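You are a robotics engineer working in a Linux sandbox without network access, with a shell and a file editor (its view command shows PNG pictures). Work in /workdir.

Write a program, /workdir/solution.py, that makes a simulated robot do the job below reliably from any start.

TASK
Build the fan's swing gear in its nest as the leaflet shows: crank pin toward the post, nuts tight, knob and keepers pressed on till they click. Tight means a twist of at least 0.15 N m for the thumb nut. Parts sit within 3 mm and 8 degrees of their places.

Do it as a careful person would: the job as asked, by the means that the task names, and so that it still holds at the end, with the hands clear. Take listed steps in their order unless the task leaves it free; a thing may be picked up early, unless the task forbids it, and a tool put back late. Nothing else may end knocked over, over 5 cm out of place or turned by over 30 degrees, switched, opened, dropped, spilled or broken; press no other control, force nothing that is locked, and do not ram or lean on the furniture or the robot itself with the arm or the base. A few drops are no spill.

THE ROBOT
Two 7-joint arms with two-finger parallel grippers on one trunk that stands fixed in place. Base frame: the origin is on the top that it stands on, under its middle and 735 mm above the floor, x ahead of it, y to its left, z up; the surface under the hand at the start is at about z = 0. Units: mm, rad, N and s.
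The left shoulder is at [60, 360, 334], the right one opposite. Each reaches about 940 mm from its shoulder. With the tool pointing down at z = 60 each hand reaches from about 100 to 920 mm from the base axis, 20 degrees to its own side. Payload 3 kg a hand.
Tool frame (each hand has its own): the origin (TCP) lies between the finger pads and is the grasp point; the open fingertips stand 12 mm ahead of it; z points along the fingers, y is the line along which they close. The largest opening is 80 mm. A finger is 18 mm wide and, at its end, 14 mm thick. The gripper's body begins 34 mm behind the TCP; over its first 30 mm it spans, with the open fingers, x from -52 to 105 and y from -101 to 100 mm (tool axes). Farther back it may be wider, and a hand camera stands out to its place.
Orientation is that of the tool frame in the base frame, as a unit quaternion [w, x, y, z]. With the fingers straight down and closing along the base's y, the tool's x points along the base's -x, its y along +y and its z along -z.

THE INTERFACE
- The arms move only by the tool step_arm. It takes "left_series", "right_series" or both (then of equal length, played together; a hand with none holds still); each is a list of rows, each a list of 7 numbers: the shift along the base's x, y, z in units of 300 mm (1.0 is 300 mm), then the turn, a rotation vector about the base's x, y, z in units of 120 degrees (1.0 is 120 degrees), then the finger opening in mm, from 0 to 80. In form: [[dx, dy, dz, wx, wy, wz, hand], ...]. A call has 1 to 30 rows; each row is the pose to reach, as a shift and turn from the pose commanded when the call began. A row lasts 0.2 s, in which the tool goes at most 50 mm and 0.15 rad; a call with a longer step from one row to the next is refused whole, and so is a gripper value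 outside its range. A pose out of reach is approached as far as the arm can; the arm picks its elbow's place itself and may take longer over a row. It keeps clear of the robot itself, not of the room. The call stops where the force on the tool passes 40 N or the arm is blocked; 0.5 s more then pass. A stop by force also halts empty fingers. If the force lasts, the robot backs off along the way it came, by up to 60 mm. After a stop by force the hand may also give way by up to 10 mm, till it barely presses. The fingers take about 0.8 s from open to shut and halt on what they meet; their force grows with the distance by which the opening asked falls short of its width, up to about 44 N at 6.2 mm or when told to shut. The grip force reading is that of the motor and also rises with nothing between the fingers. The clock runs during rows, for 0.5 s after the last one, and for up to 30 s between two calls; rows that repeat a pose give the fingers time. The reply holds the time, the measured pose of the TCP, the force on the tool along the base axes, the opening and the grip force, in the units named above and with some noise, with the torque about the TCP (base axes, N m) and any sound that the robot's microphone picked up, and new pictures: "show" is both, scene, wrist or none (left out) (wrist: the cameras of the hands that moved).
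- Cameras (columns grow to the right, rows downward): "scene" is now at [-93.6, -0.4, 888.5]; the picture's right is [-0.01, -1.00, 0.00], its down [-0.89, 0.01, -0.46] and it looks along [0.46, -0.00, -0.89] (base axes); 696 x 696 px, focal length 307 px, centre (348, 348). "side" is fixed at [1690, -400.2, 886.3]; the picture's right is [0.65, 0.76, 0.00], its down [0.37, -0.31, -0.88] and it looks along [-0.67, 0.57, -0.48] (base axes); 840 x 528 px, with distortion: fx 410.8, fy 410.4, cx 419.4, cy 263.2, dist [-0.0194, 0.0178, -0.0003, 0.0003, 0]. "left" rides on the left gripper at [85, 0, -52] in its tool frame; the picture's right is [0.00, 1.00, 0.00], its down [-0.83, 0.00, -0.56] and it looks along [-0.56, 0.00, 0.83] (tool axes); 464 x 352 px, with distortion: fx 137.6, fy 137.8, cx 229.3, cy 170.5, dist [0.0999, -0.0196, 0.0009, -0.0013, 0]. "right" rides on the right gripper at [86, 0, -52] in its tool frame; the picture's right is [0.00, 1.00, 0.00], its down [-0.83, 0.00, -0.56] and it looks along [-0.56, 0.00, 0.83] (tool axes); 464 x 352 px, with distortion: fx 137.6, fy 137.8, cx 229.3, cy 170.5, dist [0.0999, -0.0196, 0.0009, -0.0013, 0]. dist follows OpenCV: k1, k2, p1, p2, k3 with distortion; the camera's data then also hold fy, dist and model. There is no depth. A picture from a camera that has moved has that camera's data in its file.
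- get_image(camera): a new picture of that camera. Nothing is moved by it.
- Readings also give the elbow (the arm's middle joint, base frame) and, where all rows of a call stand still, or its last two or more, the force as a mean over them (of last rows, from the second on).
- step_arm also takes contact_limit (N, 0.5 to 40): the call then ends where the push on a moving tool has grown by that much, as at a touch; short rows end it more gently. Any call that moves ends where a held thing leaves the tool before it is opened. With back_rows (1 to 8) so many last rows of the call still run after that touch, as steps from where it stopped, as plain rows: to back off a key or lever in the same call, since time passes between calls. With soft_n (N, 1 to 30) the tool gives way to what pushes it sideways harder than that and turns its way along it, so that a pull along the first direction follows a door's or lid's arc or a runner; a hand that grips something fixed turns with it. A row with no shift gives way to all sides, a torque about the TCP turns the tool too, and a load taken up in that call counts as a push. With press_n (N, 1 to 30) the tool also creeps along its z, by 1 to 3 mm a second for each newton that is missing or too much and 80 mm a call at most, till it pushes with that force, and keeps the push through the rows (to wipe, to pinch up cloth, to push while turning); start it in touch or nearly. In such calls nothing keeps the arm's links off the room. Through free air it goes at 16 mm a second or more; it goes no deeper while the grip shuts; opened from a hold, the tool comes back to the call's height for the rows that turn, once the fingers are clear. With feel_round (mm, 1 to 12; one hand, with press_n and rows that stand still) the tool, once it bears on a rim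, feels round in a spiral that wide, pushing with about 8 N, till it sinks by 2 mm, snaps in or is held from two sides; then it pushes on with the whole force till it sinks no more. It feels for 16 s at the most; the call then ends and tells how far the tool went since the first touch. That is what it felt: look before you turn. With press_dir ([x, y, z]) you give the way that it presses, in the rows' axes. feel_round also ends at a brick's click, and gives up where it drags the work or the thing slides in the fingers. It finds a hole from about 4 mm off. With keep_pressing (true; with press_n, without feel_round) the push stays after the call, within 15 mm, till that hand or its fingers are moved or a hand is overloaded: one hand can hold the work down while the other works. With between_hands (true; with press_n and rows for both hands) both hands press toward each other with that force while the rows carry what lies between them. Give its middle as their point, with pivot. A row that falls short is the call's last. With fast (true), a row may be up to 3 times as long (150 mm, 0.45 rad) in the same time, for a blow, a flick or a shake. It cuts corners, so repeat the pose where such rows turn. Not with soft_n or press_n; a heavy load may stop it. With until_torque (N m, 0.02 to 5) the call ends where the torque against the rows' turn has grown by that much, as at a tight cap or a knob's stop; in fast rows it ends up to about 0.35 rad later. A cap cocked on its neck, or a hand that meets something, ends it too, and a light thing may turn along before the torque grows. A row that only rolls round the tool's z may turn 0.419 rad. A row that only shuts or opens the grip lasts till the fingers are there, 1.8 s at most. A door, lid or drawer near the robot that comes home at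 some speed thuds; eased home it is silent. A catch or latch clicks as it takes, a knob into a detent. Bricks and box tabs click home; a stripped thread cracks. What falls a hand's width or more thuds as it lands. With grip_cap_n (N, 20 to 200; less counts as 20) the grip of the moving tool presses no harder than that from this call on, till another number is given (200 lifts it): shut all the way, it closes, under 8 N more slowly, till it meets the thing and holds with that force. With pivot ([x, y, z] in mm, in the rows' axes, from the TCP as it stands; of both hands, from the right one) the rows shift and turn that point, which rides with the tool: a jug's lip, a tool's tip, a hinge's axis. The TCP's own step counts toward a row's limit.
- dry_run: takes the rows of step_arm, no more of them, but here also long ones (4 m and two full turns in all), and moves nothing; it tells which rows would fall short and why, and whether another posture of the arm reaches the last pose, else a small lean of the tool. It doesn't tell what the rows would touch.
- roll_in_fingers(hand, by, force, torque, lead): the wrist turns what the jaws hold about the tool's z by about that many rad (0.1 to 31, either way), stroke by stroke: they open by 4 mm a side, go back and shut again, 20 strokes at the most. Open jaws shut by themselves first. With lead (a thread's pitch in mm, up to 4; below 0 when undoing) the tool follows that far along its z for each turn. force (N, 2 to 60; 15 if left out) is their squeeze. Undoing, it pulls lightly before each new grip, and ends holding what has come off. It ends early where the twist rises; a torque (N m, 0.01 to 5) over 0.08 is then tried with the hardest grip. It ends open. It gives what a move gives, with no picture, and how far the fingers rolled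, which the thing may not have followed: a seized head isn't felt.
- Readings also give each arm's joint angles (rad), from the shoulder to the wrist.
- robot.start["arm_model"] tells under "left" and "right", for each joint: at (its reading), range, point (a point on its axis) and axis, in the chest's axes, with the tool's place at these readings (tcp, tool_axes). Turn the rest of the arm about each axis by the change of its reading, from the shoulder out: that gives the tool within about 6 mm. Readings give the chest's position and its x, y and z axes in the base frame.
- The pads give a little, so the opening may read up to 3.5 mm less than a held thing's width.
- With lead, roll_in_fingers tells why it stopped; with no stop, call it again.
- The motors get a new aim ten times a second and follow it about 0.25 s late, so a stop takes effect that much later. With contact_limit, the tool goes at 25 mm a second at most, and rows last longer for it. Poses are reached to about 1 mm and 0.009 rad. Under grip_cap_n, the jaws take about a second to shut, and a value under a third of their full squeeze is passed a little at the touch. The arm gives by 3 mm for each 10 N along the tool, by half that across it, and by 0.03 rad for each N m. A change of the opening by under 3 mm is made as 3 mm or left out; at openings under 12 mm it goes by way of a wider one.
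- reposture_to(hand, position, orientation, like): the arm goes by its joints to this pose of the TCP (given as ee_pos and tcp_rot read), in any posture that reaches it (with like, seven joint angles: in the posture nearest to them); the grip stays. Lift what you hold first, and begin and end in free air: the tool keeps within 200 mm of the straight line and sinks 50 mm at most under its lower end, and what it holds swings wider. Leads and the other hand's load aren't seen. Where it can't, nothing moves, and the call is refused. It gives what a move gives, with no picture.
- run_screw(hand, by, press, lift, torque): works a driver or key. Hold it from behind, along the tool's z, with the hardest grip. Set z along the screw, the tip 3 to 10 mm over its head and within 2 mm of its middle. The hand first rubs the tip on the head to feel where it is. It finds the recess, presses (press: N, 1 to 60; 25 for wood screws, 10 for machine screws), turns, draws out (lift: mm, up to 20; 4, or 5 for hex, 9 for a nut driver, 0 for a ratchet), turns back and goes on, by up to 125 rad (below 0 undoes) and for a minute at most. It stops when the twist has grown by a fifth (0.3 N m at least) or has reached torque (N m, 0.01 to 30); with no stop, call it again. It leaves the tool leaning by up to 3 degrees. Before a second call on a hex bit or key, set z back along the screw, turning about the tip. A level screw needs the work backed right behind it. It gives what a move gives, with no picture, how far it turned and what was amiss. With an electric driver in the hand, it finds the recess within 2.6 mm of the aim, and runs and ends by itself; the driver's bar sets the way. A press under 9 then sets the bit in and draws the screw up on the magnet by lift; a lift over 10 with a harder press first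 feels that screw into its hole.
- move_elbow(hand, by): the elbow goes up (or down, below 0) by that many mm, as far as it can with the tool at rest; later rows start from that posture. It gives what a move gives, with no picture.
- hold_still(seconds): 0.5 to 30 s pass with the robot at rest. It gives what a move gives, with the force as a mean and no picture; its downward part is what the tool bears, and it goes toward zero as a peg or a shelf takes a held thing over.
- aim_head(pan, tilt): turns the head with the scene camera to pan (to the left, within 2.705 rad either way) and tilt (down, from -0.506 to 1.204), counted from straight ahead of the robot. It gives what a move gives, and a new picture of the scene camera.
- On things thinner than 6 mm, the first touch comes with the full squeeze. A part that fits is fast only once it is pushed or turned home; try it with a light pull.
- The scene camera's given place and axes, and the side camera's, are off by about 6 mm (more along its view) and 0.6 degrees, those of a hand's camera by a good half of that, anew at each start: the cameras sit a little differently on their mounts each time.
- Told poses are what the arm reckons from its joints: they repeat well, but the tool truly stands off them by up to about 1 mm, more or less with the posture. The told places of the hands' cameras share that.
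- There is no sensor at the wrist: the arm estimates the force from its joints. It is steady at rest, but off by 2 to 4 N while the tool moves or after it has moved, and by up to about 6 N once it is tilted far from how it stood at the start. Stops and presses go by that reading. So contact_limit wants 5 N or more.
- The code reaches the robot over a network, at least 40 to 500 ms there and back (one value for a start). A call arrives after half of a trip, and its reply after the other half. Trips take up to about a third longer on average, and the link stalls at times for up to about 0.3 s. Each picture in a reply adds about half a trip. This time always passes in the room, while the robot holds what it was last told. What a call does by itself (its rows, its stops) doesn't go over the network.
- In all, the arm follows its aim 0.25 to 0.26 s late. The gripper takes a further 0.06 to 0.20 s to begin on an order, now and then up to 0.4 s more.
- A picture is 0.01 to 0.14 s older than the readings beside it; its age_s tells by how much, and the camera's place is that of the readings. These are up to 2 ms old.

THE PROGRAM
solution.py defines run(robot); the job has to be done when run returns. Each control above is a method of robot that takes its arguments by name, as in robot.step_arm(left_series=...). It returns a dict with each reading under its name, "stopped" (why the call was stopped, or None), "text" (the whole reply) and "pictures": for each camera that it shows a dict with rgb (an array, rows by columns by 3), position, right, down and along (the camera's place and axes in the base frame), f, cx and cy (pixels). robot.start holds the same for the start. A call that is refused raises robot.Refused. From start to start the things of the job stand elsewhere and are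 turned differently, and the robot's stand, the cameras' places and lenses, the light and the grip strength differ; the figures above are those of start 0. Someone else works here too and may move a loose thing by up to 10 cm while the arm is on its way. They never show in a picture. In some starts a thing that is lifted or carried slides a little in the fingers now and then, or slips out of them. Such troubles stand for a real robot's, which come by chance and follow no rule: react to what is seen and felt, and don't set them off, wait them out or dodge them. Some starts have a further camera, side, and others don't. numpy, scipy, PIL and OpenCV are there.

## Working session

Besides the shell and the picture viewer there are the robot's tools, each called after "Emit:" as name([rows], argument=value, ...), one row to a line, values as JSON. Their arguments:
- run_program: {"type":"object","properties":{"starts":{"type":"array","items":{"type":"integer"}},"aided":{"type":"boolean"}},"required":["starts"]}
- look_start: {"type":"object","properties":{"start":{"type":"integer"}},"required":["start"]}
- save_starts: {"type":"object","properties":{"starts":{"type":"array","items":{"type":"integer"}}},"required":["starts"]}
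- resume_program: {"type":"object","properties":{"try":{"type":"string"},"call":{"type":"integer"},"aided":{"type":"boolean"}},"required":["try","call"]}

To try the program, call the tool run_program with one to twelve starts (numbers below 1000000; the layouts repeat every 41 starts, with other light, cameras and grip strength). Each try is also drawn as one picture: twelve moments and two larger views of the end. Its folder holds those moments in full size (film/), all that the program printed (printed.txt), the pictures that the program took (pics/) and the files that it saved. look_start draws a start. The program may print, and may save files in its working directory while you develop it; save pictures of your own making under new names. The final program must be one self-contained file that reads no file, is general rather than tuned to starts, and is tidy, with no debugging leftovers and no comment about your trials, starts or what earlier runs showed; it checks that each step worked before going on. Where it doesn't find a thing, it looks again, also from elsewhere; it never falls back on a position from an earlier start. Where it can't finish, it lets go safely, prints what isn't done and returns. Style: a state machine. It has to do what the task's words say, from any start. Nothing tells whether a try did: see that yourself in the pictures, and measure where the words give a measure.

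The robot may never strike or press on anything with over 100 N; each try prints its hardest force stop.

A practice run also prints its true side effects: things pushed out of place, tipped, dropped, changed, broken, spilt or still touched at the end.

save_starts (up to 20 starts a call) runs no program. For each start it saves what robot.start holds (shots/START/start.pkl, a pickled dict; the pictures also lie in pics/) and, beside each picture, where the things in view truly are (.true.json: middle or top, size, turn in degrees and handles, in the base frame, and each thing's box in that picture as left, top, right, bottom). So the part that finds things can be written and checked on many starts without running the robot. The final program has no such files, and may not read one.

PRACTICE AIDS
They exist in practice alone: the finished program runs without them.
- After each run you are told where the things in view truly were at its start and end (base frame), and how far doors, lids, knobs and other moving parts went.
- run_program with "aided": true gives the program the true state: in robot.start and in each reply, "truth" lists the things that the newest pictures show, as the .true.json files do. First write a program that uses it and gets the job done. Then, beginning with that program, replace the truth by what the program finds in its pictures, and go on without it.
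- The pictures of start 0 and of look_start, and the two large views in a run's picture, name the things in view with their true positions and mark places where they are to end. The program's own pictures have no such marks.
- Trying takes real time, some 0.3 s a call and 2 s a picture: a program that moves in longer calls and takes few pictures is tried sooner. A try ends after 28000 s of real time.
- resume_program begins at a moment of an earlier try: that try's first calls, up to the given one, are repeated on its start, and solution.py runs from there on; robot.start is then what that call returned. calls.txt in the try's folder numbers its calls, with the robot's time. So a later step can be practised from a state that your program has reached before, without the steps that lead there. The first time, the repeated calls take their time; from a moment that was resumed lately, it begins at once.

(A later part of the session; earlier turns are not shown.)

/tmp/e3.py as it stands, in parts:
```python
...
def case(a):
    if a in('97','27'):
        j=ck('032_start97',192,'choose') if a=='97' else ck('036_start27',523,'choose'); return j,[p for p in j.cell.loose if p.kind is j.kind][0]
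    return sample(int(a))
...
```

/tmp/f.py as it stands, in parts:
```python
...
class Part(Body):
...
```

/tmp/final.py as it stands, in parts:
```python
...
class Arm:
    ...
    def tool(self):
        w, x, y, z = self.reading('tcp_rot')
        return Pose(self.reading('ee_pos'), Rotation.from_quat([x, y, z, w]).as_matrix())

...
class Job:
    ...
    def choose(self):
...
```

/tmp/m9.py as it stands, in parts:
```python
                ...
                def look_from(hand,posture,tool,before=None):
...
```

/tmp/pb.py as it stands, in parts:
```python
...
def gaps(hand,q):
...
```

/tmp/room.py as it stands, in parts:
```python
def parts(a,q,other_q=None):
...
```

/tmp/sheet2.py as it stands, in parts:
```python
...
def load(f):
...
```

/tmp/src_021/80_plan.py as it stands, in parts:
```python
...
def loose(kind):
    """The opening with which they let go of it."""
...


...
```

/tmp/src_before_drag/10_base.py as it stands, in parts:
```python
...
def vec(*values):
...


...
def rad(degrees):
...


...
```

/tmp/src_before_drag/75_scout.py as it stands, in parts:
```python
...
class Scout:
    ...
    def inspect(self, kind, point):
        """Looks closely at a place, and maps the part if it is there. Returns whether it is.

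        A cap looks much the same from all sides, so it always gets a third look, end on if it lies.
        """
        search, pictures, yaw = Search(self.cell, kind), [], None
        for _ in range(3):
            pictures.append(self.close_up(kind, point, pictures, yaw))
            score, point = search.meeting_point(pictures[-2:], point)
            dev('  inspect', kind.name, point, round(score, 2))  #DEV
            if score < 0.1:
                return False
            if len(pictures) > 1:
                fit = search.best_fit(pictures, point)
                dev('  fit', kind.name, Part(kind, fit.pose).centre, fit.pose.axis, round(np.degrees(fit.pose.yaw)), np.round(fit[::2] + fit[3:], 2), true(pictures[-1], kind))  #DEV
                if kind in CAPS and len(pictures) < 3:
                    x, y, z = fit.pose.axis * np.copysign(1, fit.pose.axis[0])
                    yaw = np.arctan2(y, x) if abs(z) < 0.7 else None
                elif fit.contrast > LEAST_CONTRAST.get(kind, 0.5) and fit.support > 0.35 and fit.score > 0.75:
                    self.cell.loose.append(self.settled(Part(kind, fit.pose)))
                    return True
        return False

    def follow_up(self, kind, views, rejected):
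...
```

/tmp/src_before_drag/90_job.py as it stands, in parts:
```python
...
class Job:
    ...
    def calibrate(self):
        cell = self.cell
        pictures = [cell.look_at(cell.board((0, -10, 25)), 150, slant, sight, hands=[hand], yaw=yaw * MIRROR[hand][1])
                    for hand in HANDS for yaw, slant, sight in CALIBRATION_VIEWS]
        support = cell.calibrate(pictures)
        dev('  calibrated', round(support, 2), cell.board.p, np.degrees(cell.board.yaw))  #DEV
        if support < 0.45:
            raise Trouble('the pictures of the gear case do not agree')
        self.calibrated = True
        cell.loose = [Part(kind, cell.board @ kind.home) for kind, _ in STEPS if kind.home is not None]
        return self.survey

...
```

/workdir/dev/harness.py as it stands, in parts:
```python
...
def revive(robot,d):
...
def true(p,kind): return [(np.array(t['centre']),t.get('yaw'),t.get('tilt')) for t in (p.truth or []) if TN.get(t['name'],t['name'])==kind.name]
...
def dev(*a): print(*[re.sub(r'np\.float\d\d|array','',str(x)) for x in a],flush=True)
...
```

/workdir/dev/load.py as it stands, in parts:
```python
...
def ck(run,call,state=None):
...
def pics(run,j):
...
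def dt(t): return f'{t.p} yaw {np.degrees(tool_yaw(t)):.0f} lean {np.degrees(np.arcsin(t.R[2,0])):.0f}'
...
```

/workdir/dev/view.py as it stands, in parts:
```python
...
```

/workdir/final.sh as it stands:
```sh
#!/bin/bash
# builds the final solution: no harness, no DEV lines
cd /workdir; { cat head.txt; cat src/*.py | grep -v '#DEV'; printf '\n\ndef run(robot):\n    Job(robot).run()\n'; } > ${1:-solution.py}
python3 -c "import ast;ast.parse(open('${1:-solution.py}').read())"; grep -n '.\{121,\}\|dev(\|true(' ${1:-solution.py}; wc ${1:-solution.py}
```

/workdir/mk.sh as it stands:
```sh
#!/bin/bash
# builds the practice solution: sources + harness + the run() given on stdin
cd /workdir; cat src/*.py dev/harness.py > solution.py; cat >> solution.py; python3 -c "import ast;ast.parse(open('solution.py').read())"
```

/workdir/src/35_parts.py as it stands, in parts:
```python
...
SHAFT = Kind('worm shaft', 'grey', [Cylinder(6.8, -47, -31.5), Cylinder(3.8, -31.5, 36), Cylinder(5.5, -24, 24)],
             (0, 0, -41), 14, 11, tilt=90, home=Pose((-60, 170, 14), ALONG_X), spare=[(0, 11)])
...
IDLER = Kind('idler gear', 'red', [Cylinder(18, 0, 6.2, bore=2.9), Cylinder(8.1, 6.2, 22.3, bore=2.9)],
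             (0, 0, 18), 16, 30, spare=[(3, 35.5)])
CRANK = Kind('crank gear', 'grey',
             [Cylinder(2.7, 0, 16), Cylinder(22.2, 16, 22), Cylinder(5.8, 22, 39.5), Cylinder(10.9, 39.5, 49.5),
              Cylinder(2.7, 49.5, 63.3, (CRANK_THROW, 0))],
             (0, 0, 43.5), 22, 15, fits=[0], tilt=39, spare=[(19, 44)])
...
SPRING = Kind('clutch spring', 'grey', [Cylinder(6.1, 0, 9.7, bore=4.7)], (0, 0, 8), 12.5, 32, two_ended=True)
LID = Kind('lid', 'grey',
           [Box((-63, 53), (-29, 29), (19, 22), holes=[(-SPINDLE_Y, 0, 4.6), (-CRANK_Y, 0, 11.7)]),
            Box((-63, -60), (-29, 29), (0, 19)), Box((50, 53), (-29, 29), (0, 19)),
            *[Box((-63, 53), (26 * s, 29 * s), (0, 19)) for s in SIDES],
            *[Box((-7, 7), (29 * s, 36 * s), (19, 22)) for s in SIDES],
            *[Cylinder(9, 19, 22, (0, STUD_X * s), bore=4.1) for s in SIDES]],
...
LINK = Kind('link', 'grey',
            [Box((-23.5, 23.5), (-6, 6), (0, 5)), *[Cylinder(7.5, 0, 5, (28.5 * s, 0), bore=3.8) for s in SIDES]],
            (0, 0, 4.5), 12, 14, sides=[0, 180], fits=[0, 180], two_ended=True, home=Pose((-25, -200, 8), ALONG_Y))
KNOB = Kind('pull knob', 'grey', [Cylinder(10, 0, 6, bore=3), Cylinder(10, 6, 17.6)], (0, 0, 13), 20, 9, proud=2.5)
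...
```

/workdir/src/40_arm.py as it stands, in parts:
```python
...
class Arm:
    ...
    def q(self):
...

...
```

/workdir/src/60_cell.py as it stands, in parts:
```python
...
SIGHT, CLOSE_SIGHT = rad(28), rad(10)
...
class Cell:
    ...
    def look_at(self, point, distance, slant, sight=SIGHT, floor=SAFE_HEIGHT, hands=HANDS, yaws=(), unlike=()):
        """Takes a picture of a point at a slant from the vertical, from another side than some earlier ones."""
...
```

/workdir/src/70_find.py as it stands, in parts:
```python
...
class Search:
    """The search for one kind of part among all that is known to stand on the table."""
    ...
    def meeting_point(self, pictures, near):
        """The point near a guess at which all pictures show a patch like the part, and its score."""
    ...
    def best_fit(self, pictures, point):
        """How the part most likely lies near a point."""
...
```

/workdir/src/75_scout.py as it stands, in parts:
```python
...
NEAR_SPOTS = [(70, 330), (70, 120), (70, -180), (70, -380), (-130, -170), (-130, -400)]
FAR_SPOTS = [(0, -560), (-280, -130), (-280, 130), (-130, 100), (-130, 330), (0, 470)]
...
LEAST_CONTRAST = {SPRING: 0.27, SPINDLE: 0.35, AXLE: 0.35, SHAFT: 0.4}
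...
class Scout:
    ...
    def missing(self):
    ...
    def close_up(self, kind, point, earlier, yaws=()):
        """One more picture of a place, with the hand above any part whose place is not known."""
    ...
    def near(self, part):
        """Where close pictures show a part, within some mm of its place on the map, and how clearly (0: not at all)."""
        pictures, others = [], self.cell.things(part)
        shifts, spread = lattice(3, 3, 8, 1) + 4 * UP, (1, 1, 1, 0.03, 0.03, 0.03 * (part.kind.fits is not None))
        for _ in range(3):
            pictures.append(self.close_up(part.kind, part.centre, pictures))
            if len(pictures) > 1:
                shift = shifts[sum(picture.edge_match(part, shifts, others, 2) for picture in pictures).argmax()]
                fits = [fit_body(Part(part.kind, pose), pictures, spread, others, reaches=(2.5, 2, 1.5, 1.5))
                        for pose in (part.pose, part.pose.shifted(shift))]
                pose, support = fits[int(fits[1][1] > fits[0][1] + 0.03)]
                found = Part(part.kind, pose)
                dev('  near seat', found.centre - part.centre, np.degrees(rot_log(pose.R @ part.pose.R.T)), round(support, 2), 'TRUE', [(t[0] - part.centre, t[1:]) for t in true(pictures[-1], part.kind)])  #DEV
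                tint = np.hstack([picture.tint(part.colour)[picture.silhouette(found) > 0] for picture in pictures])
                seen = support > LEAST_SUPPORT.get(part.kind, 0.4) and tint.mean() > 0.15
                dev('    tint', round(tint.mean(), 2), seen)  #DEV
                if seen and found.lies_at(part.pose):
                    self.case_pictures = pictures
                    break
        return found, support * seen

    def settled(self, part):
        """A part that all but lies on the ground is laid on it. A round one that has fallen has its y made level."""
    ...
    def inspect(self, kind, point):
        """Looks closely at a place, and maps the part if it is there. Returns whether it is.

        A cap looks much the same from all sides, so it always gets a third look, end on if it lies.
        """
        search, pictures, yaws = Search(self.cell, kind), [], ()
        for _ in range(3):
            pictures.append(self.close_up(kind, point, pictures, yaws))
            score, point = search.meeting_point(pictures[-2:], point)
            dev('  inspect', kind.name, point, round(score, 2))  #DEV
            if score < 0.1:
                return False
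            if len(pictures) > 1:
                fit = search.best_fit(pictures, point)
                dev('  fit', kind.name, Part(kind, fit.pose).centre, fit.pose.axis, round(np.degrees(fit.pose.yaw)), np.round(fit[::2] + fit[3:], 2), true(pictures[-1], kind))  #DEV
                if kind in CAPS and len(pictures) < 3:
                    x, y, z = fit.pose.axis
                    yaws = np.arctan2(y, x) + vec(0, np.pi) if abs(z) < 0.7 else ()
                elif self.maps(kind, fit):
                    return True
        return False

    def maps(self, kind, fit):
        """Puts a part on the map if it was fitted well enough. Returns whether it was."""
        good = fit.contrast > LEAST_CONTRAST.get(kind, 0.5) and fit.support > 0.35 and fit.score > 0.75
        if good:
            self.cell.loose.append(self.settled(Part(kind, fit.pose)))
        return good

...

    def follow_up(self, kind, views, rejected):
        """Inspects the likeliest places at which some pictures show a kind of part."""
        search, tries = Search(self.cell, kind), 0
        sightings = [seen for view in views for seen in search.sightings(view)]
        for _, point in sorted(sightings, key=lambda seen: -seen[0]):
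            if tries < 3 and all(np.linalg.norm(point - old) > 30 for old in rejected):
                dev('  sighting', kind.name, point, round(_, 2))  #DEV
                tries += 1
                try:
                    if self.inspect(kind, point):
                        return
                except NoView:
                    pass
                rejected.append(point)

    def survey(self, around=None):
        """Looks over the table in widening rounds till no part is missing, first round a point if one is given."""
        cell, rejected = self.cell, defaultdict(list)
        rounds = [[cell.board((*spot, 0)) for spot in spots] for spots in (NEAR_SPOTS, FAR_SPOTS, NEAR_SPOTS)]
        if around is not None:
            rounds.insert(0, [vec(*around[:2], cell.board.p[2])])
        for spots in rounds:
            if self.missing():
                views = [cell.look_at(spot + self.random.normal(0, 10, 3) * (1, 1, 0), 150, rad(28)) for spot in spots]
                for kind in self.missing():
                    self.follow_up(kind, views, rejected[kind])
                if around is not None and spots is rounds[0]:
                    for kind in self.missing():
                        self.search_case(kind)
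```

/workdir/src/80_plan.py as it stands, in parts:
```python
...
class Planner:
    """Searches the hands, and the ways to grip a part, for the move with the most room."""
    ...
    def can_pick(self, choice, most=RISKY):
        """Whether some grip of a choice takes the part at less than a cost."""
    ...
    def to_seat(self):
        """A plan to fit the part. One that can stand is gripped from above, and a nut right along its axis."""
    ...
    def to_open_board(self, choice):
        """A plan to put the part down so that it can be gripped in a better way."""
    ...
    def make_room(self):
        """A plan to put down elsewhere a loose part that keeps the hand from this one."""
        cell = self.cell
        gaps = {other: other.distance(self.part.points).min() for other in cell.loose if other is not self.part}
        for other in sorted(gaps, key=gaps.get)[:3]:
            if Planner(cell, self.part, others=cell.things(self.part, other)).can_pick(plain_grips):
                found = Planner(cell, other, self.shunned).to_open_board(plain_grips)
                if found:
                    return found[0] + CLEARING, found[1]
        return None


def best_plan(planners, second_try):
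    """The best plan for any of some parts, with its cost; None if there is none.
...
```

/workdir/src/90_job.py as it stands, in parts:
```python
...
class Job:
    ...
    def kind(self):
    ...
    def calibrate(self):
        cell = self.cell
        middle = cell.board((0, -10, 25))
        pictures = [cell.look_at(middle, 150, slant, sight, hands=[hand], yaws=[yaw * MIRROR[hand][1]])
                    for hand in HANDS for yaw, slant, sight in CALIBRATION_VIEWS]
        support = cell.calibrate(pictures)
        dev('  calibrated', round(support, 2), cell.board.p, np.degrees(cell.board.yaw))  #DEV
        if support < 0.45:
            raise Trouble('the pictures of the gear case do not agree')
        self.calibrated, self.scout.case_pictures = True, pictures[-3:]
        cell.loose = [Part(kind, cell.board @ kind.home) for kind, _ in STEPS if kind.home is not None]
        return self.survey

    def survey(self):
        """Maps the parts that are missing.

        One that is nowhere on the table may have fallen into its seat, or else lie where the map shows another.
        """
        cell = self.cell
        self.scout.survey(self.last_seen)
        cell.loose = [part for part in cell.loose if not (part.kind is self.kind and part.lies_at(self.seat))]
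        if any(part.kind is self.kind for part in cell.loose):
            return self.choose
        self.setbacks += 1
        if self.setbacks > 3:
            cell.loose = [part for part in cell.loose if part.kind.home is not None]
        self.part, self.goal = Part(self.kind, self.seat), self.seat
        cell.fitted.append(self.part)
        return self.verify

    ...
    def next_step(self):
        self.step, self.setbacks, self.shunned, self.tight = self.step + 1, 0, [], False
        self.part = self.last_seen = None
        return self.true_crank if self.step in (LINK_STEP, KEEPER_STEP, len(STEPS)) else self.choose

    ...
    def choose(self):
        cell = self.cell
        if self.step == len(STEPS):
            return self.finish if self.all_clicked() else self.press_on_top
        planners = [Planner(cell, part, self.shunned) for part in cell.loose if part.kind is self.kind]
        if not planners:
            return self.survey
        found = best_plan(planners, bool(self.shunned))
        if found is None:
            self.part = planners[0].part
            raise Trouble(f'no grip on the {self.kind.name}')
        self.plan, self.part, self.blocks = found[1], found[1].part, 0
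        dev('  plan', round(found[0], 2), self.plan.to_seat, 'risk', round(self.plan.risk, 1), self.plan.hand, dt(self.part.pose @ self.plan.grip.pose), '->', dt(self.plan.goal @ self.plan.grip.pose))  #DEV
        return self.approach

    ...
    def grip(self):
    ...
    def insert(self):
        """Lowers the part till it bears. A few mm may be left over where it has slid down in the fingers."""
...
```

```bash
cd /workdir && cat > /tmp/n1.py <<'EOF'
exec(open('/workdir/dev/load.py').read())
CASES={'451':(7,LID,(83,77),(84,78)),'456':(7,LID,(82,74),(83,75)),'454':(11,KNOB,(127,122),(128,123)),'455':(0,SHAFT,(60,6),(61,7),(62,8)),'457':(4,CRANK,(107,101),(108,102)),
 '458':(4,CRANK,(64,58),(65,59)),'464':(4,CRANK,(64,58),(65,59)),'459':(6,SPRING,(88,83),(89,84)),'453':(10,LINK,(115,107),(116,108))}
for name in sys.argv[1:]:
    step,kind,*pairs=CASES[name]; run='042_start'+name
    c=pickle.load(open(f'/workdir/runs/{run}/ck.pkl','rb'))
    k=[k for k in c if k[1]==step and k[2]=='survey' and c[k]['job']['last_seen'] is not None][0]
    j=revive(NoRobot,c[k]); P=pics(run,j); S=Search(j.cell,kind)
    rep=[P[a] for a,b in pairs]
    for a,b in pairs: P[a].before=P[b]
    fresh=[p for p in P if p.n>pairs[0][0] and p.tag==f'{step} verify'][:3]
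    score,point=max((S.meeting_point(rep,j.cell.board((0,y,0))) for y in (-70,-10,50)),key=lambda p:p[0])
    print(name,kind.name,'true',true(rep[0],kind) or true(fresh[0],kind),'point',point,round(score,2),[p.n for p in fresh],flush=True)
    for lab,Q in (('rep',rep),('both',rep+fresh[:2]),('fresh',fresh)):
        t=time.time(); f=S.best_fit(Q,point); print('    ',lab,Part(kind,f.pose).centre,f.pose.axis,round(np.degrees(f.pose.yaw)),np.round([f.score,f.contrast,f.support],2),round(time.time()-t),'s',flush=True)
EOF
cat /tmp/m9a.txt | tail -n +4 | cut -c1-250; timeout 550 python3 /tmp/n1.py 451 456 454 457 458 464 459 453 455
```

```text
451 lid true [(array([361.,  48.,  65.]), -90.0, 14)] point [356.94  77.63  65.97] 0.26 [109, 110, 111]
     rep [367.46  64.97  76.01] [-0.08 -0.27  0.96] -59 [0.25 0.31 0.18] 9 s
     both [337.51  77.89  73.41] [-0.45 -0.09  0.89] 159 [0.17 0.24 0.24] 15 s
     fresh [365.07  48.26  68.32] [0. 0. 1.] -99 [0.15 0.19 0.28] 10 s
456 lid true [(array([399.,  68.,  47.]), -78.0, 31)] point [376.06  59.66  31.  ] 0.23 [110, 111, 112]
     rep [388.27  66.2   51.  ] [0.33 0.24 0.91] -91 [0.34 0.38 0.22] 7 s
     both [398.56  68.51  47.4 ] [0.45 0.28 0.85] -78 [0.73 0.47 0.68] 13 s
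     fresh [398.9   68.63  47.2 ] [0.43 0.28 0.86] -78 [0.79 0.41 0.79] 9 s
454 pull knob true [(array([343.,  44.,  70.]), 161.0, 90)] point [345.77  41.51  58.95] 0.28 [156, 157, 158]
    end -1 0.44 1.04
     rep [343.27  45.13  69.72] [-0.3  -0.95 -0.  ] -108 [0.85 0.35 0.63] 2 s
    end 1 0.43 1.02
    end -1 0.46 0.91
    end -1 0.72 0.59
     both [343.02  44.17  70.41] [-0.31 -0.95  0.  ] -18 [0.84 0.24 0.73] 5 s
    end 1 0.46 0.58
    end 1 0.75 0.6
     fresh [340.86  42.39  68.51] [-0.38 -0.92 -0.  ] -113 [0.41 0.08 0.41] 3 s
457 crank gear true [(array([310.,  74.,  49.]), 157.0, 40)] point [303.72  81.58  30.81] 0.41 [133, 134, 135]
     rep [314.23  75.43  49.38] [ 0.18 -0.6   0.78] 103 [0.42 0.4  0.32] 2 s
     both [309.78  73.53  49.75] [ 0.49 -0.42  0.76] 172 [0.45 0.19 0.48] 4 s
     fresh [308.69  70.24  49.91] [ 0.62 -0.1   0.78] -161 [0.14 0.05 0.34] 3 s
458 crank gear true [(array([369.,  25.,  49.]), -97.0, 40)] point [359.97  27.33  37.67] 0.39 [91, 92, 93]
     rep [365.02  29.08  49.79] [-0.08  0.83  0.55] 136 [0.33 0.38 0.23] 2 s
     both [368.3   25.71  50.05] [ 0.49 -0.43  0.76] -97 [0.66 0.28 0.63] 4 s
     fresh [352.45   5.42  45.73] [0. 0. 1.] -168 [0.22 0.06 0.23] 3 s
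464 crank gear true [(array([364.,  34.,  53.]), -81.0, 26)] point [362.34  29.38  51.87] 0.33 [92, 93, 94]
     rep [363.97  33.85  53.02] [0.15 0.44 0.89] -132 [0.55 0.35 0.43] 2 s
     both [364.35  33.95  53.23] [0.17 0.41 0.89] -82 [0.62 0.23 0.6 ] 3 s
     fresh [354.8   28.35  55.44] [-0.17  0.36 -0.92] 76 [0.01 0.05 0.27] 2 s
459 clutch spring true [(array([340.,  81.,  29.]), 81.0, 180)] point [341.1   86.81  37.78] 0.25 [117, 118, 119]
     rep [337.28  82.08  28.75] [ 0.78 -0.23  0.58] 167 [0.4  0.3  0.59] 1 s
     both [340.12  81.14  29.08] [ 0.04 -0.12  0.99] 0 [0.32 0.07 0.59] 2 s
     fresh [335.1   80.77  33.86] [-0.97 -0.01  0.25] -1 [0.2  0.04 0.57] 1 s
453 link true [(array([373.,   0.,  63.]), -98.0, 174)] point [362.13  80.73  66.43] 0.06 [169, 170, 171]
     rep [372.93  23.04  72.72] [0.71 0.   0.7 ] -143 [0.48 0.33 0.39] 4 s
     both [360.95  30.1   88.78] [0.62 0.2  0.76] 36 [0.03 0.1  0.19] 6 s
     fresh [377.6   60.96  75.58] [0. 0. 1.] 141 [0.03 0.04 0.23] 5 s
455 worm shaft true [(array([304., 144.,  38.]), 143.0, 87)] point [324.53 113.9   24.01] 0.33 [123, 124, 125]
     rep [289.5  150.82  51.83] [ 0.35 -0.9   0.27] 112 [0.55 0.17 0.42] 2 s
     both [292.44 154.84  44.45] [ 0.57 -0.82 -0.02] -55 [0.29 0.13 0.35] 3 s
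     fresh [300.23 155.83  51.7 ] [-0.78  0.61 -0.14] -4 [0.31 0.17 0.32] 2 s
```

```bash
cd /workdir && cat /tmp/m9a.txt | tail -n +4 | cut -c1-250; python3 - <<'EOF'
def sub(f,a,b):
    s=open(f).read(); assert s.count(a)==1,(f,a,s.count(a)); open(f,'w').write(s.replace(a,b))
f='src/75_scout.py'
sub(f,"""                    self.case_pictures = pictures
                    break""","""                    break""")
sub(f,"""                elif self.maps(kind, fit):
                    return True
        return False
""","""                elif fit.contrast > LEAST_CONTRAST.get(kind, 0.5) and fit.support > 0.35 and fit.score > 0.75:
                    self.cell.loose.append(self.settled(Part(kind, fit.pose)))
                    return True
        return False
""")
s=open(f).read(); a=s.index("    def maps(self"); b=s.index("    def follow_up(")
s=s[:a]+'''    def note_case(self):
        """Takes pictures of the whole case, by which a part of its colour can be found if it falls there."""
        middle, pictures = self.cell.board((0, -10, 35)), []
        for slant in rad([10, 40]):
            pictures.append(self.cell.look_at(middle, 130, slant, CLOSE_SIGHT, unlike=pictures))
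        self.case_pictures = pictures

    def search_case(self, kind):
        """Looks for a part where the case's pictures have changed. Its edges decide whether it is there."""
        cell, search = self.cell, Search(self.cell, kind)
        pictures = [cell.look_from(*picture.view, picture) for picture in self.case_pictures]
        score, point = max((search.meeting_point(pictures, cell.board((0, y, 0))) for y in (-70, -10, 50)),
                           key=lambda pair: pair[0])
        dev('  on case', kind.name, point, round(score, 2), [(p.n, p.before.n) for p in pictures], true(pictures[-1], kind))  #DEV
        close_ups = []
        while score > 0.1 and len(close_ups) < 3:
            close_ups.append(self.close_up(kind, point, close_ups))
            if len(close_ups) > 1:
                fit = search.best_fit(pictures + close_ups, point)
                dev('  fit on case', kind.name, Part(kind, fit.pose).centre, fit.pose.axis, round(np.degrees(fit.pose.yaw)), np.round(fit[::2] + fit[3:], 2), [p.n for p in close_ups])  #DEV
                if fit.support > 0.45:
                    return cell.loose.append(self.settled(Part(kind, fit.pose)))

'''+s[b:]
open(f,'w').write(s)
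sub(f,'''    def survey(self, around=None):
        """Looks over the table in widening rounds till no part is missing, first round a point if one is given."""
        cell, rejected = self.cell, defaultdict(list)
        rounds = [[cell.board((*spot, 0)) for spot in spots] for spots in (NEAR_SPOTS, FAR_SPOTS, NEAR_SPOTS)]
        if around is not None:
            rounds.insert(0, [vec(*around[:2], cell.board.p[2])])
        for spots in rounds:
            if self.missing():
                views = [cell.look_at(spot + self.random.normal(0, 10, 3) * (1, 1, 0), 150, rad(28)) for spot in spots]
                for kind in self.missing():
                    self.follow_up(kind, views, rejected[kind])
                if around is not None and spots is rounds[0]:
                    for kind in self.missing():
                        self.search_case(kind)
''','''    def look_over(self, spots, rejected):
        """Takes a picture of each of some places, and follows up what they show of the missing parts."""
        if self.missing():
            views = [self.cell.look_at(spot + self.random.normal(0, 10, 3) * (1, 1, 0), 150, rad(28)) for spot in spots]
            for kind in self.missing():
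                self.follow_up(kind, views, rejected[kind])

    def survey(self, wanted, last_seen):
        """Looks for the missing parts where one was last seen, on the case, and then in rounds over the table."""
        board, rejected = self.cell.board, defaultdict(list)
        if last_seen is not None:
            self.look_over([vec(*last_seen[:2], board.p[2])], rejected)
        if self.case_pictures and wanted in self.missing():
            self.search_case(wanted)
        for spots in (NEAR_SPOTS, FAR_SPOTS, NEAR_SPOTS):
            self.look_over([board((*spot, 0)) for spot in spots], rejected)
''')
f='src/90_job.py'
sub(f,"self.calibrated, self.scout.case_pictures = True, pictures[-3:]","self.calibrated = True")
sub(f,"self.scout.survey(self.last_seen)","self.scout.survey(self.kind, self.last_seen)")
sub(f,"""        self.part = self.last_seen = None
        return self.true_crank""","""        self.part, self.last_seen, self.scout.case_pictures = None, None, []
        return self.true_crank""")
sub(f,"""        if not planners:
            return self.survey
""","""        if not planners:
            return self.survey
        if self.kind.colour == cell.case.colour and not self.scout.case_pictures:
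            self.scout.note_case()
""")
EOF
grep -n "class Body" -A12 src/30_shapes.py
```

```text
28 thumb nut [  31. -235.    7.] 0 (np.float64(9.46), 'left', False, np.float64(3.0)) SAME [('l', 140, 4, 2, 431), ('l', 170, 45, 2, 143), ('l', 155, 45, 2, 128)]
4 thumb nut [  59. -223.    7.] 0 (np.float64(6.66), 'left', False, np.float64(1.3)) SAME [('l', 125, 3, 2, 273), ('l', 170, 45, 2, 134), ('l', 155, 45, 2, 130)]
0 thumb nut [ 140. -249.    7.] 0 (np.float64(6.39), 'left', False, np.float64(1.2)) SAME [('l', 125, 3, 2, 452), ('l', 185, 45, 2, 144), ('l', 185, 45, 2, 144)]
2 thumb nut [ 134. -216.    7.] 0 (np.float64(3.86), 'left', False, np.float64(1.1)) SAME [('l', 125, 3, 2, 449), ('l', 140, 45, 2, 123), ('l', 170, 45, 2, 142)]
32 thumb nut [ 138. -229.    7.] 0 (np.float64(4.66), 'left', False, np.float64(1.2)) SAME [('l', 125, 3, 2, 452), ('l', 155, 45, 2, 130), ('l', 170, 45, 2, 133)]
34 thumb nut [ 116. -101.    7.] 0 (np.float64(1.76), 'left', True, np.float64(0.7)) SAME [('l', 110, 17, 2, 438), ('l', 95, 45, 2, 139), ('l', 110, 45, 1, 115)]
36 thumb nut [ 126. -157.    7.] 0 (np.float64(1.19), 'left', True, np.float64(0.5)) SAME [('l', 110, 17, 2, 444), ('l', 95, 45, 2, 131), ('l', 95, 38, 2, 188)]
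134:class Body:
135-    """A shape at a pose."""
136-
137-    def __init__(self, shape, pose, colour='grey'):
138-        self.shape, self.pose, self.colour = shape, pose, colour
139-
140-    @property
141-    def centre(self):
142-        return self.pose(self.shape.centre)
143-
144-    @property
145-    def points(self):
146-        return self.pose(self.shape.creases[0])
```

```bash
cd /workdir && python3 - <<'EOF'
def sub(f,a,b):
    s=open(f).read(); assert s.count(a)==1,(f,a,s.count(a)); open(f,'w').write(s.replace(a,b))
sub('src/75_scout.py',"""                    return cell.loose.append(self.settled(Part(kind, fit.pose)))
""","""                    cell.loose.append(self.settled(Part(kind, fit.pose)))
                    return
""")
EOF
sed -n '/DROP idler/,$p' runs/042_start452/dev.txt | grep -v 'sighting\|  inspect' | cut -c1-220 | head -50
```

```text
  DROP idler gear [ -7.31 -23.56  75.13]
  TROUBLE 3 dropped on purpose
[430] t=890 cpu=141 pic=118 step 3 idler gear: recover
[432] t=892 cpu=141 pic=118 step 3 idler gear: survey
  fit idler gear [352.54 -67.48  35.5 ] [0. 0. 1.] 0 [1.47 0.77 0.77] [(([352., -67.,  35.]), 39.0, 0)]
[443] t=906 cpu=143 pic=121 step 3 idler gear: choose
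  plan 7.45 False risk 0.3 left [ 334.85 -249.62   33.35] yaw -90 lean 0 -> [ 279.99 -149.54   25.55] yaw 30 lean 0
[443] t=906 cpu=194 pic=121 step 3 idler gear: approach
  near [ 0.22 -1.03 -0.15] [0.   0.   0.21] 0.6 [ 335.07 -250.66   22.7 ] [(([ 335., -250.,   23.]), -90.0, 0)]
[450] t=951 cpu=194 pic=122 step 3 idler gear: grip
  width 10.6 [-0.2 -0.6 -1.4] [ 0.03 -0.05 -0.2 ]
  in hand TRUE [(([ 0.41,  0.18, -0.3 ]), (-90.0, 0))]
[453] t=954 cpu=194 pic=123 step 3 idler gear: carry
[456] t=963 cpu=194 pic=123 step 3 idler gear: set_down
[459] t=969 cpu=194 pic=123 step 3 idler gear: find_again
  fit link [ 279.4  -149.74   15.28] [0. 0. 1.] 30 [1.76 0.69 0.83] [(([ 279., -150.,   15.]), 30.0, 0)]
[467] t=982 cpu=197 pic=125 step 3 idler gear: survey
[467] t=982 cpu=197 pic=125 step 3 idler gear: choose
  plan 7.58 False risk 0.5 left [ 279.39 -149.74   25.35] yaw 30 lean 0 -> [ 439.99 -149.78   25.55] yaw -30 lean 0
[467] t=982 cpu=242 pic=125 step 3 idler gear: approach
  near [0.57 0.03 0.01] [ 0.    0.   -0.24] 0.81 [ 279.97 -149.71   14.86] [(([ 279., -150.,   15.]), 30.0, 0)]
[473] t=1027 cpu=243 pic=126 step 3 idler gear: grip
  width 10.6 [-0.5  0.1 -1.4] [0.14 0.32 0.34]
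  in hand TRUE [(([ 1.12,  0.02, -0.3 ]), (29.0, 0))]
[476] t=1030 cpu=243 pic=127 step 3 idler gear: carry
[479] t=1038 cpu=243 pic=127 step 3 idler gear: set_down
[482] t=1042 cpu=243 pic=127 step 3 idler gear: find_again
  fit link [ 442.75 -135.67   33.9 ] [-0.01 -0.01  1.  ] -1 [0.44 0.37 0.35] [(([ 440., -150.,   36.]), -30.0, 0)]
  fit link [ 442.47 -135.54   31.56] [ 0.19 -0.08  0.98] 179 [0.49 0.37 0.38] [(([ 440., -150.,   36.]), -30.0, 0)]
[494] t=1059 cpu=250 pic=130 step 3 idler gear: survey
  fit link [ 468.64 -211.18   30.23] [-0.95 -0.03  0.32] -89 [0.43 0.32 0.42] [(([ 440., -150.,   36.]), -30.0, 0)]
  fit link [ 468.53 -211.81   29.92] [-0.95 -0.03  0.31] -89 [0.33 0.32 0.33] [(([ 440., -150.,   36.]), -30.0, 0)]
  fit link [ 443.09 -135.76   32.47] [ 0.18 -0.2   0.96] -1 [0.56 0.41 0.33] [(([ 440., -150.,   36.]), -30.0, 0)]
  fit link [ 443.48 -135.92   34.57] [0.05 0.05 1.  ] -1 [0.48 0.4  0.32] [(([ 440., -150.,   36.]), -30.0, 0)]
  fit link [ 418.94 -187.84   48.51] [-0.18 -0.74  0.64] 28 [0.31 0.3  0.31] [(([ 440., -150.,   36.]), -30.0, 0)]
  fit link [ 429.45 -197.58   33.05] [0. 0. 1.] -9 [0.18 0.21 0.2 ] [(([ 440., -150.,   36.]), -30.0, 0)]
  on case link [358.02  -1.86  24.35] 0.17 [(140, 114), (141, 115)] [(([ 440., -150.,   36.]), -30.0, 0)]
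  fit on case link [363.89   4.03  38.14] [-0.01 -0.43  0.9 ] 0 [0.36 0.14 0.49]
  fit link [ 432.48 -191.32   44.05] [ 0.05 -0.03  1.  ] 3 [0.18 0.26 0.27] [(([ 440., -150.,   36.]), -30.0, 0)]
  fit link [ 420.07 -161.62   37.84] [-0.61  0.08  0.79] 92 [0.21 0.28 0.24] [(([ 440., -150.,   36.]), -30.0, 0)]
  fit link [ 466.64 -209.06   36.84] [0.62 0.01 0.79] -85 [0.47 0.33 0.4 ] [(([ 440., -150.,   36.]), -30.0, 0)]
  fit link [ 466.83 -210.94   32.68] [ 0. -0.  1.] 90 [0.29 0.35 0.24] [(([ 440., -150.,   36.]), -30.0, 0)]
  fit link [ 467.1  -167.49   40.  ] [0.95 0.03 0.33] -88 [0.29 0.26 0.25] [(([ 440., -150.,   36.]), -30.0, 0)]
  fit link [ 470.22 -175.13   55.07] [0.79 0.18 0.59] -43 [0.19 0.29 0.17] [(([ 440., -150.,   36.]), -30.0, 0)]
[646] t=1364 cpu=314 pic=173 step 3 idler gear: choose
  plan 6.54 False risk 0.4 left [ 430.3  -256.61   31.35] yaw -90 lean 0 -> [ 414.23 -260.77   31.35] yaw -30 lean 0
[646] t=1364 cpu=361 pic=173 step 3 idler gear: approach
  near [-2.5  -0.22  0.19] [ 0.   0.  -0.9] 0.12 [ 427.85 -274.83   23.54] [(([ 443., -188.,   23.]), -88.0, 0)]
  TROUBLE 3 the lid is not where it was
[649] t=1400 cpu=361 pic=174 step 3 idler gear: recover
```

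```bash
cd /workdir && python3 - <<'EOF'
def sub(f,a,b):
    s=open(f).read(); assert s.count(a)==1,(f,a,s.count(a)); open(f,'w').write(s.replace(a,b))
sub('src/80_plan.py',"""        for other in sorted(gaps, key=gaps.get)[:3]:
""","""        for other in [] if self.can_pick(plain_grips) else sorted(gaps, key=gaps.get)[:3]:
""")
EOF
cat > /tmp/n2.py <<'EOF'
exec(open('/workdir/dev/load.py').read())
j=ck('042_start452',443,'choose'); c=j.cell
p=[p for p in c.loose if p.kind is IDLER][0]; pl=Planner(c,p,j.shunned)
def show(l,f): print(l,f and (round(f[0],2),f[1].part.kind.name,f[1].to_seat,round(f[1].risk,1),f[1].hand,dt(f[1].part.pose@f[1].grip.pose)),flush=True)
t=time.time()
show('seat',pl.to_seat()); print(pl.can_pick(plain_grips),pl.can_pick(plain_grips,np.inf)); show('open',pl.to_open_board(plain_grips)); show('best',best_plan([pl],True)); print(time.time()-t)
print([(q.kind.name,q.centre) for q in c.fitted], p.centre, c.board.p)
EOF
python3 /tmp/n2.py
```

```text
seat (np.float64(9.48), 'idler gear', True, np.float64(7.8), 'right', '[352.54 -67.48  48.35] yaw 20 lean 0')
True True
open (np.float64(9.88), 'idler gear', False, np.float64(7.8), 'right', '[352.54 -67.48  48.35] yaw 20 lean 0')
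best (np.float64(8.23), 'idler gear', False, np.float64(4.4), 'right', '[345.04 -67.48  48.35] yaw -0 lean 0')
50.15398168563843
[('worm shaft', array([354.73,   1.75,  33.35])), ('idler axle', array([360.55, -43.46,  34.87])), ('clutch spindle', array([360.59, -17.2 ,  46.01]))] [352.54 -67.48  35.5 ] [360.15 -49.66  12.35]
```

```bash
cd /workdir && cat > /tmp/n3.py <<'EOF'
exec(open('/workdir/dev/load.py').read())
run='042_start458'
c=pickle.load(open(f'/workdir/runs/{run}/ck.pkl','rb'))
k=[k for k in c if k[1]==4 and k[2]=='survey' and c[k]['job']['last_seen'] is not None][0]
j=revive(NoRobot,c[k]); P=pics(run,j); cell=j.cell
seq=iter([58,59,63,64,65,91,92,93])
def look_from(hand,posture,tool,before=None):
    p=P[next(seq)]; p.view,p.before=(hand,posture,tool),before; print('   view',hand,dt(tool),np.linalg.norm(tool(cell.lenses[hand].on_tool.p)-cell.board((0,-10,35))).round()); return p
cell.look_from=look_from
j.scout.note_case()
j.scout.follow_up=lambda *a: None
print(j.survey(), [(p.kind.name,p.centre) for p in cell.loose])
t=time.time(); print(j.choose(),time.time()-t)
EOF
python3 /tmp/n3.py && ./final.sh /tmp/final.py && python3 -m pyflakes /tmp/final.py 2>&1 | head; ./mk.sh < dev/run_case.py
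```

```text
   view left [405.31  -5.4  120.3 ] yaw -45 lean 0 130.0
   view left [350.02  37.29 143.77] yaw -165 lean -35 130.0
   view left [362.8   39.44 116.2 ] yaw -0 lean 0 150.0
   view left [405.31  -5.4  120.3 ] yaw -45 lean 0 130.0
   view left [350.02  37.29 143.77] yaw -165 lean -35 130.0
  on case crank gear [359.97  27.33  37.67] 0.39 [(64, 58), (65, 59)] [(([369.,  25.,  49.]), -97.0, 40)]
   view left [401.14 -13.86 106.92] yaw -45 lean -7 107.0
   view left [331.46  19.7  115.55] yaw -165 lean -35 95.0
  fit on case crank gear [368.3   25.71  50.05] [ 0.49 -0.43  0.76] -97 [0.66 0.28 0.63] [91, 92]
<bound method Job.choose of <__main__.Job object at 0x7fca7354d550>> [('link', array([ 335.05, -150.07,   22.17])), ('lid', array([ 442.51, -209.79,   22.67])), ('worm gear', array([443.83, -75.29,  19.47])), ('thumb nut', array([ 276.06, -361.01,   18.17])), ('thumb nut', array([ 214.33, -188.99,   18.17])), ('keeper', array([ 343.66, -363.19,   17.47])), ('keeper', array([ 420.03, -307.18,   17.47])), ('pull knob', array([ 176.15, -282.82,    8.47])), ('clutch spring', array([ 299.35, -317.22,   16.52])), ('crank gear', array([368.3 ,  25.71,  50.05]))]
  plan 5.23 True risk 2.9 left [377.96  17.13  65.78] yaw -40 lean 39 -> [359.98  25.95  66.67] yaw -40 lean 0
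<bound method Job.approach of <__main__.Job object at 0x7fca7354d550>> 37.30203676223755
  2450  14101 118517 /tmp/final.py
python3.13: No module named pyflakes
```

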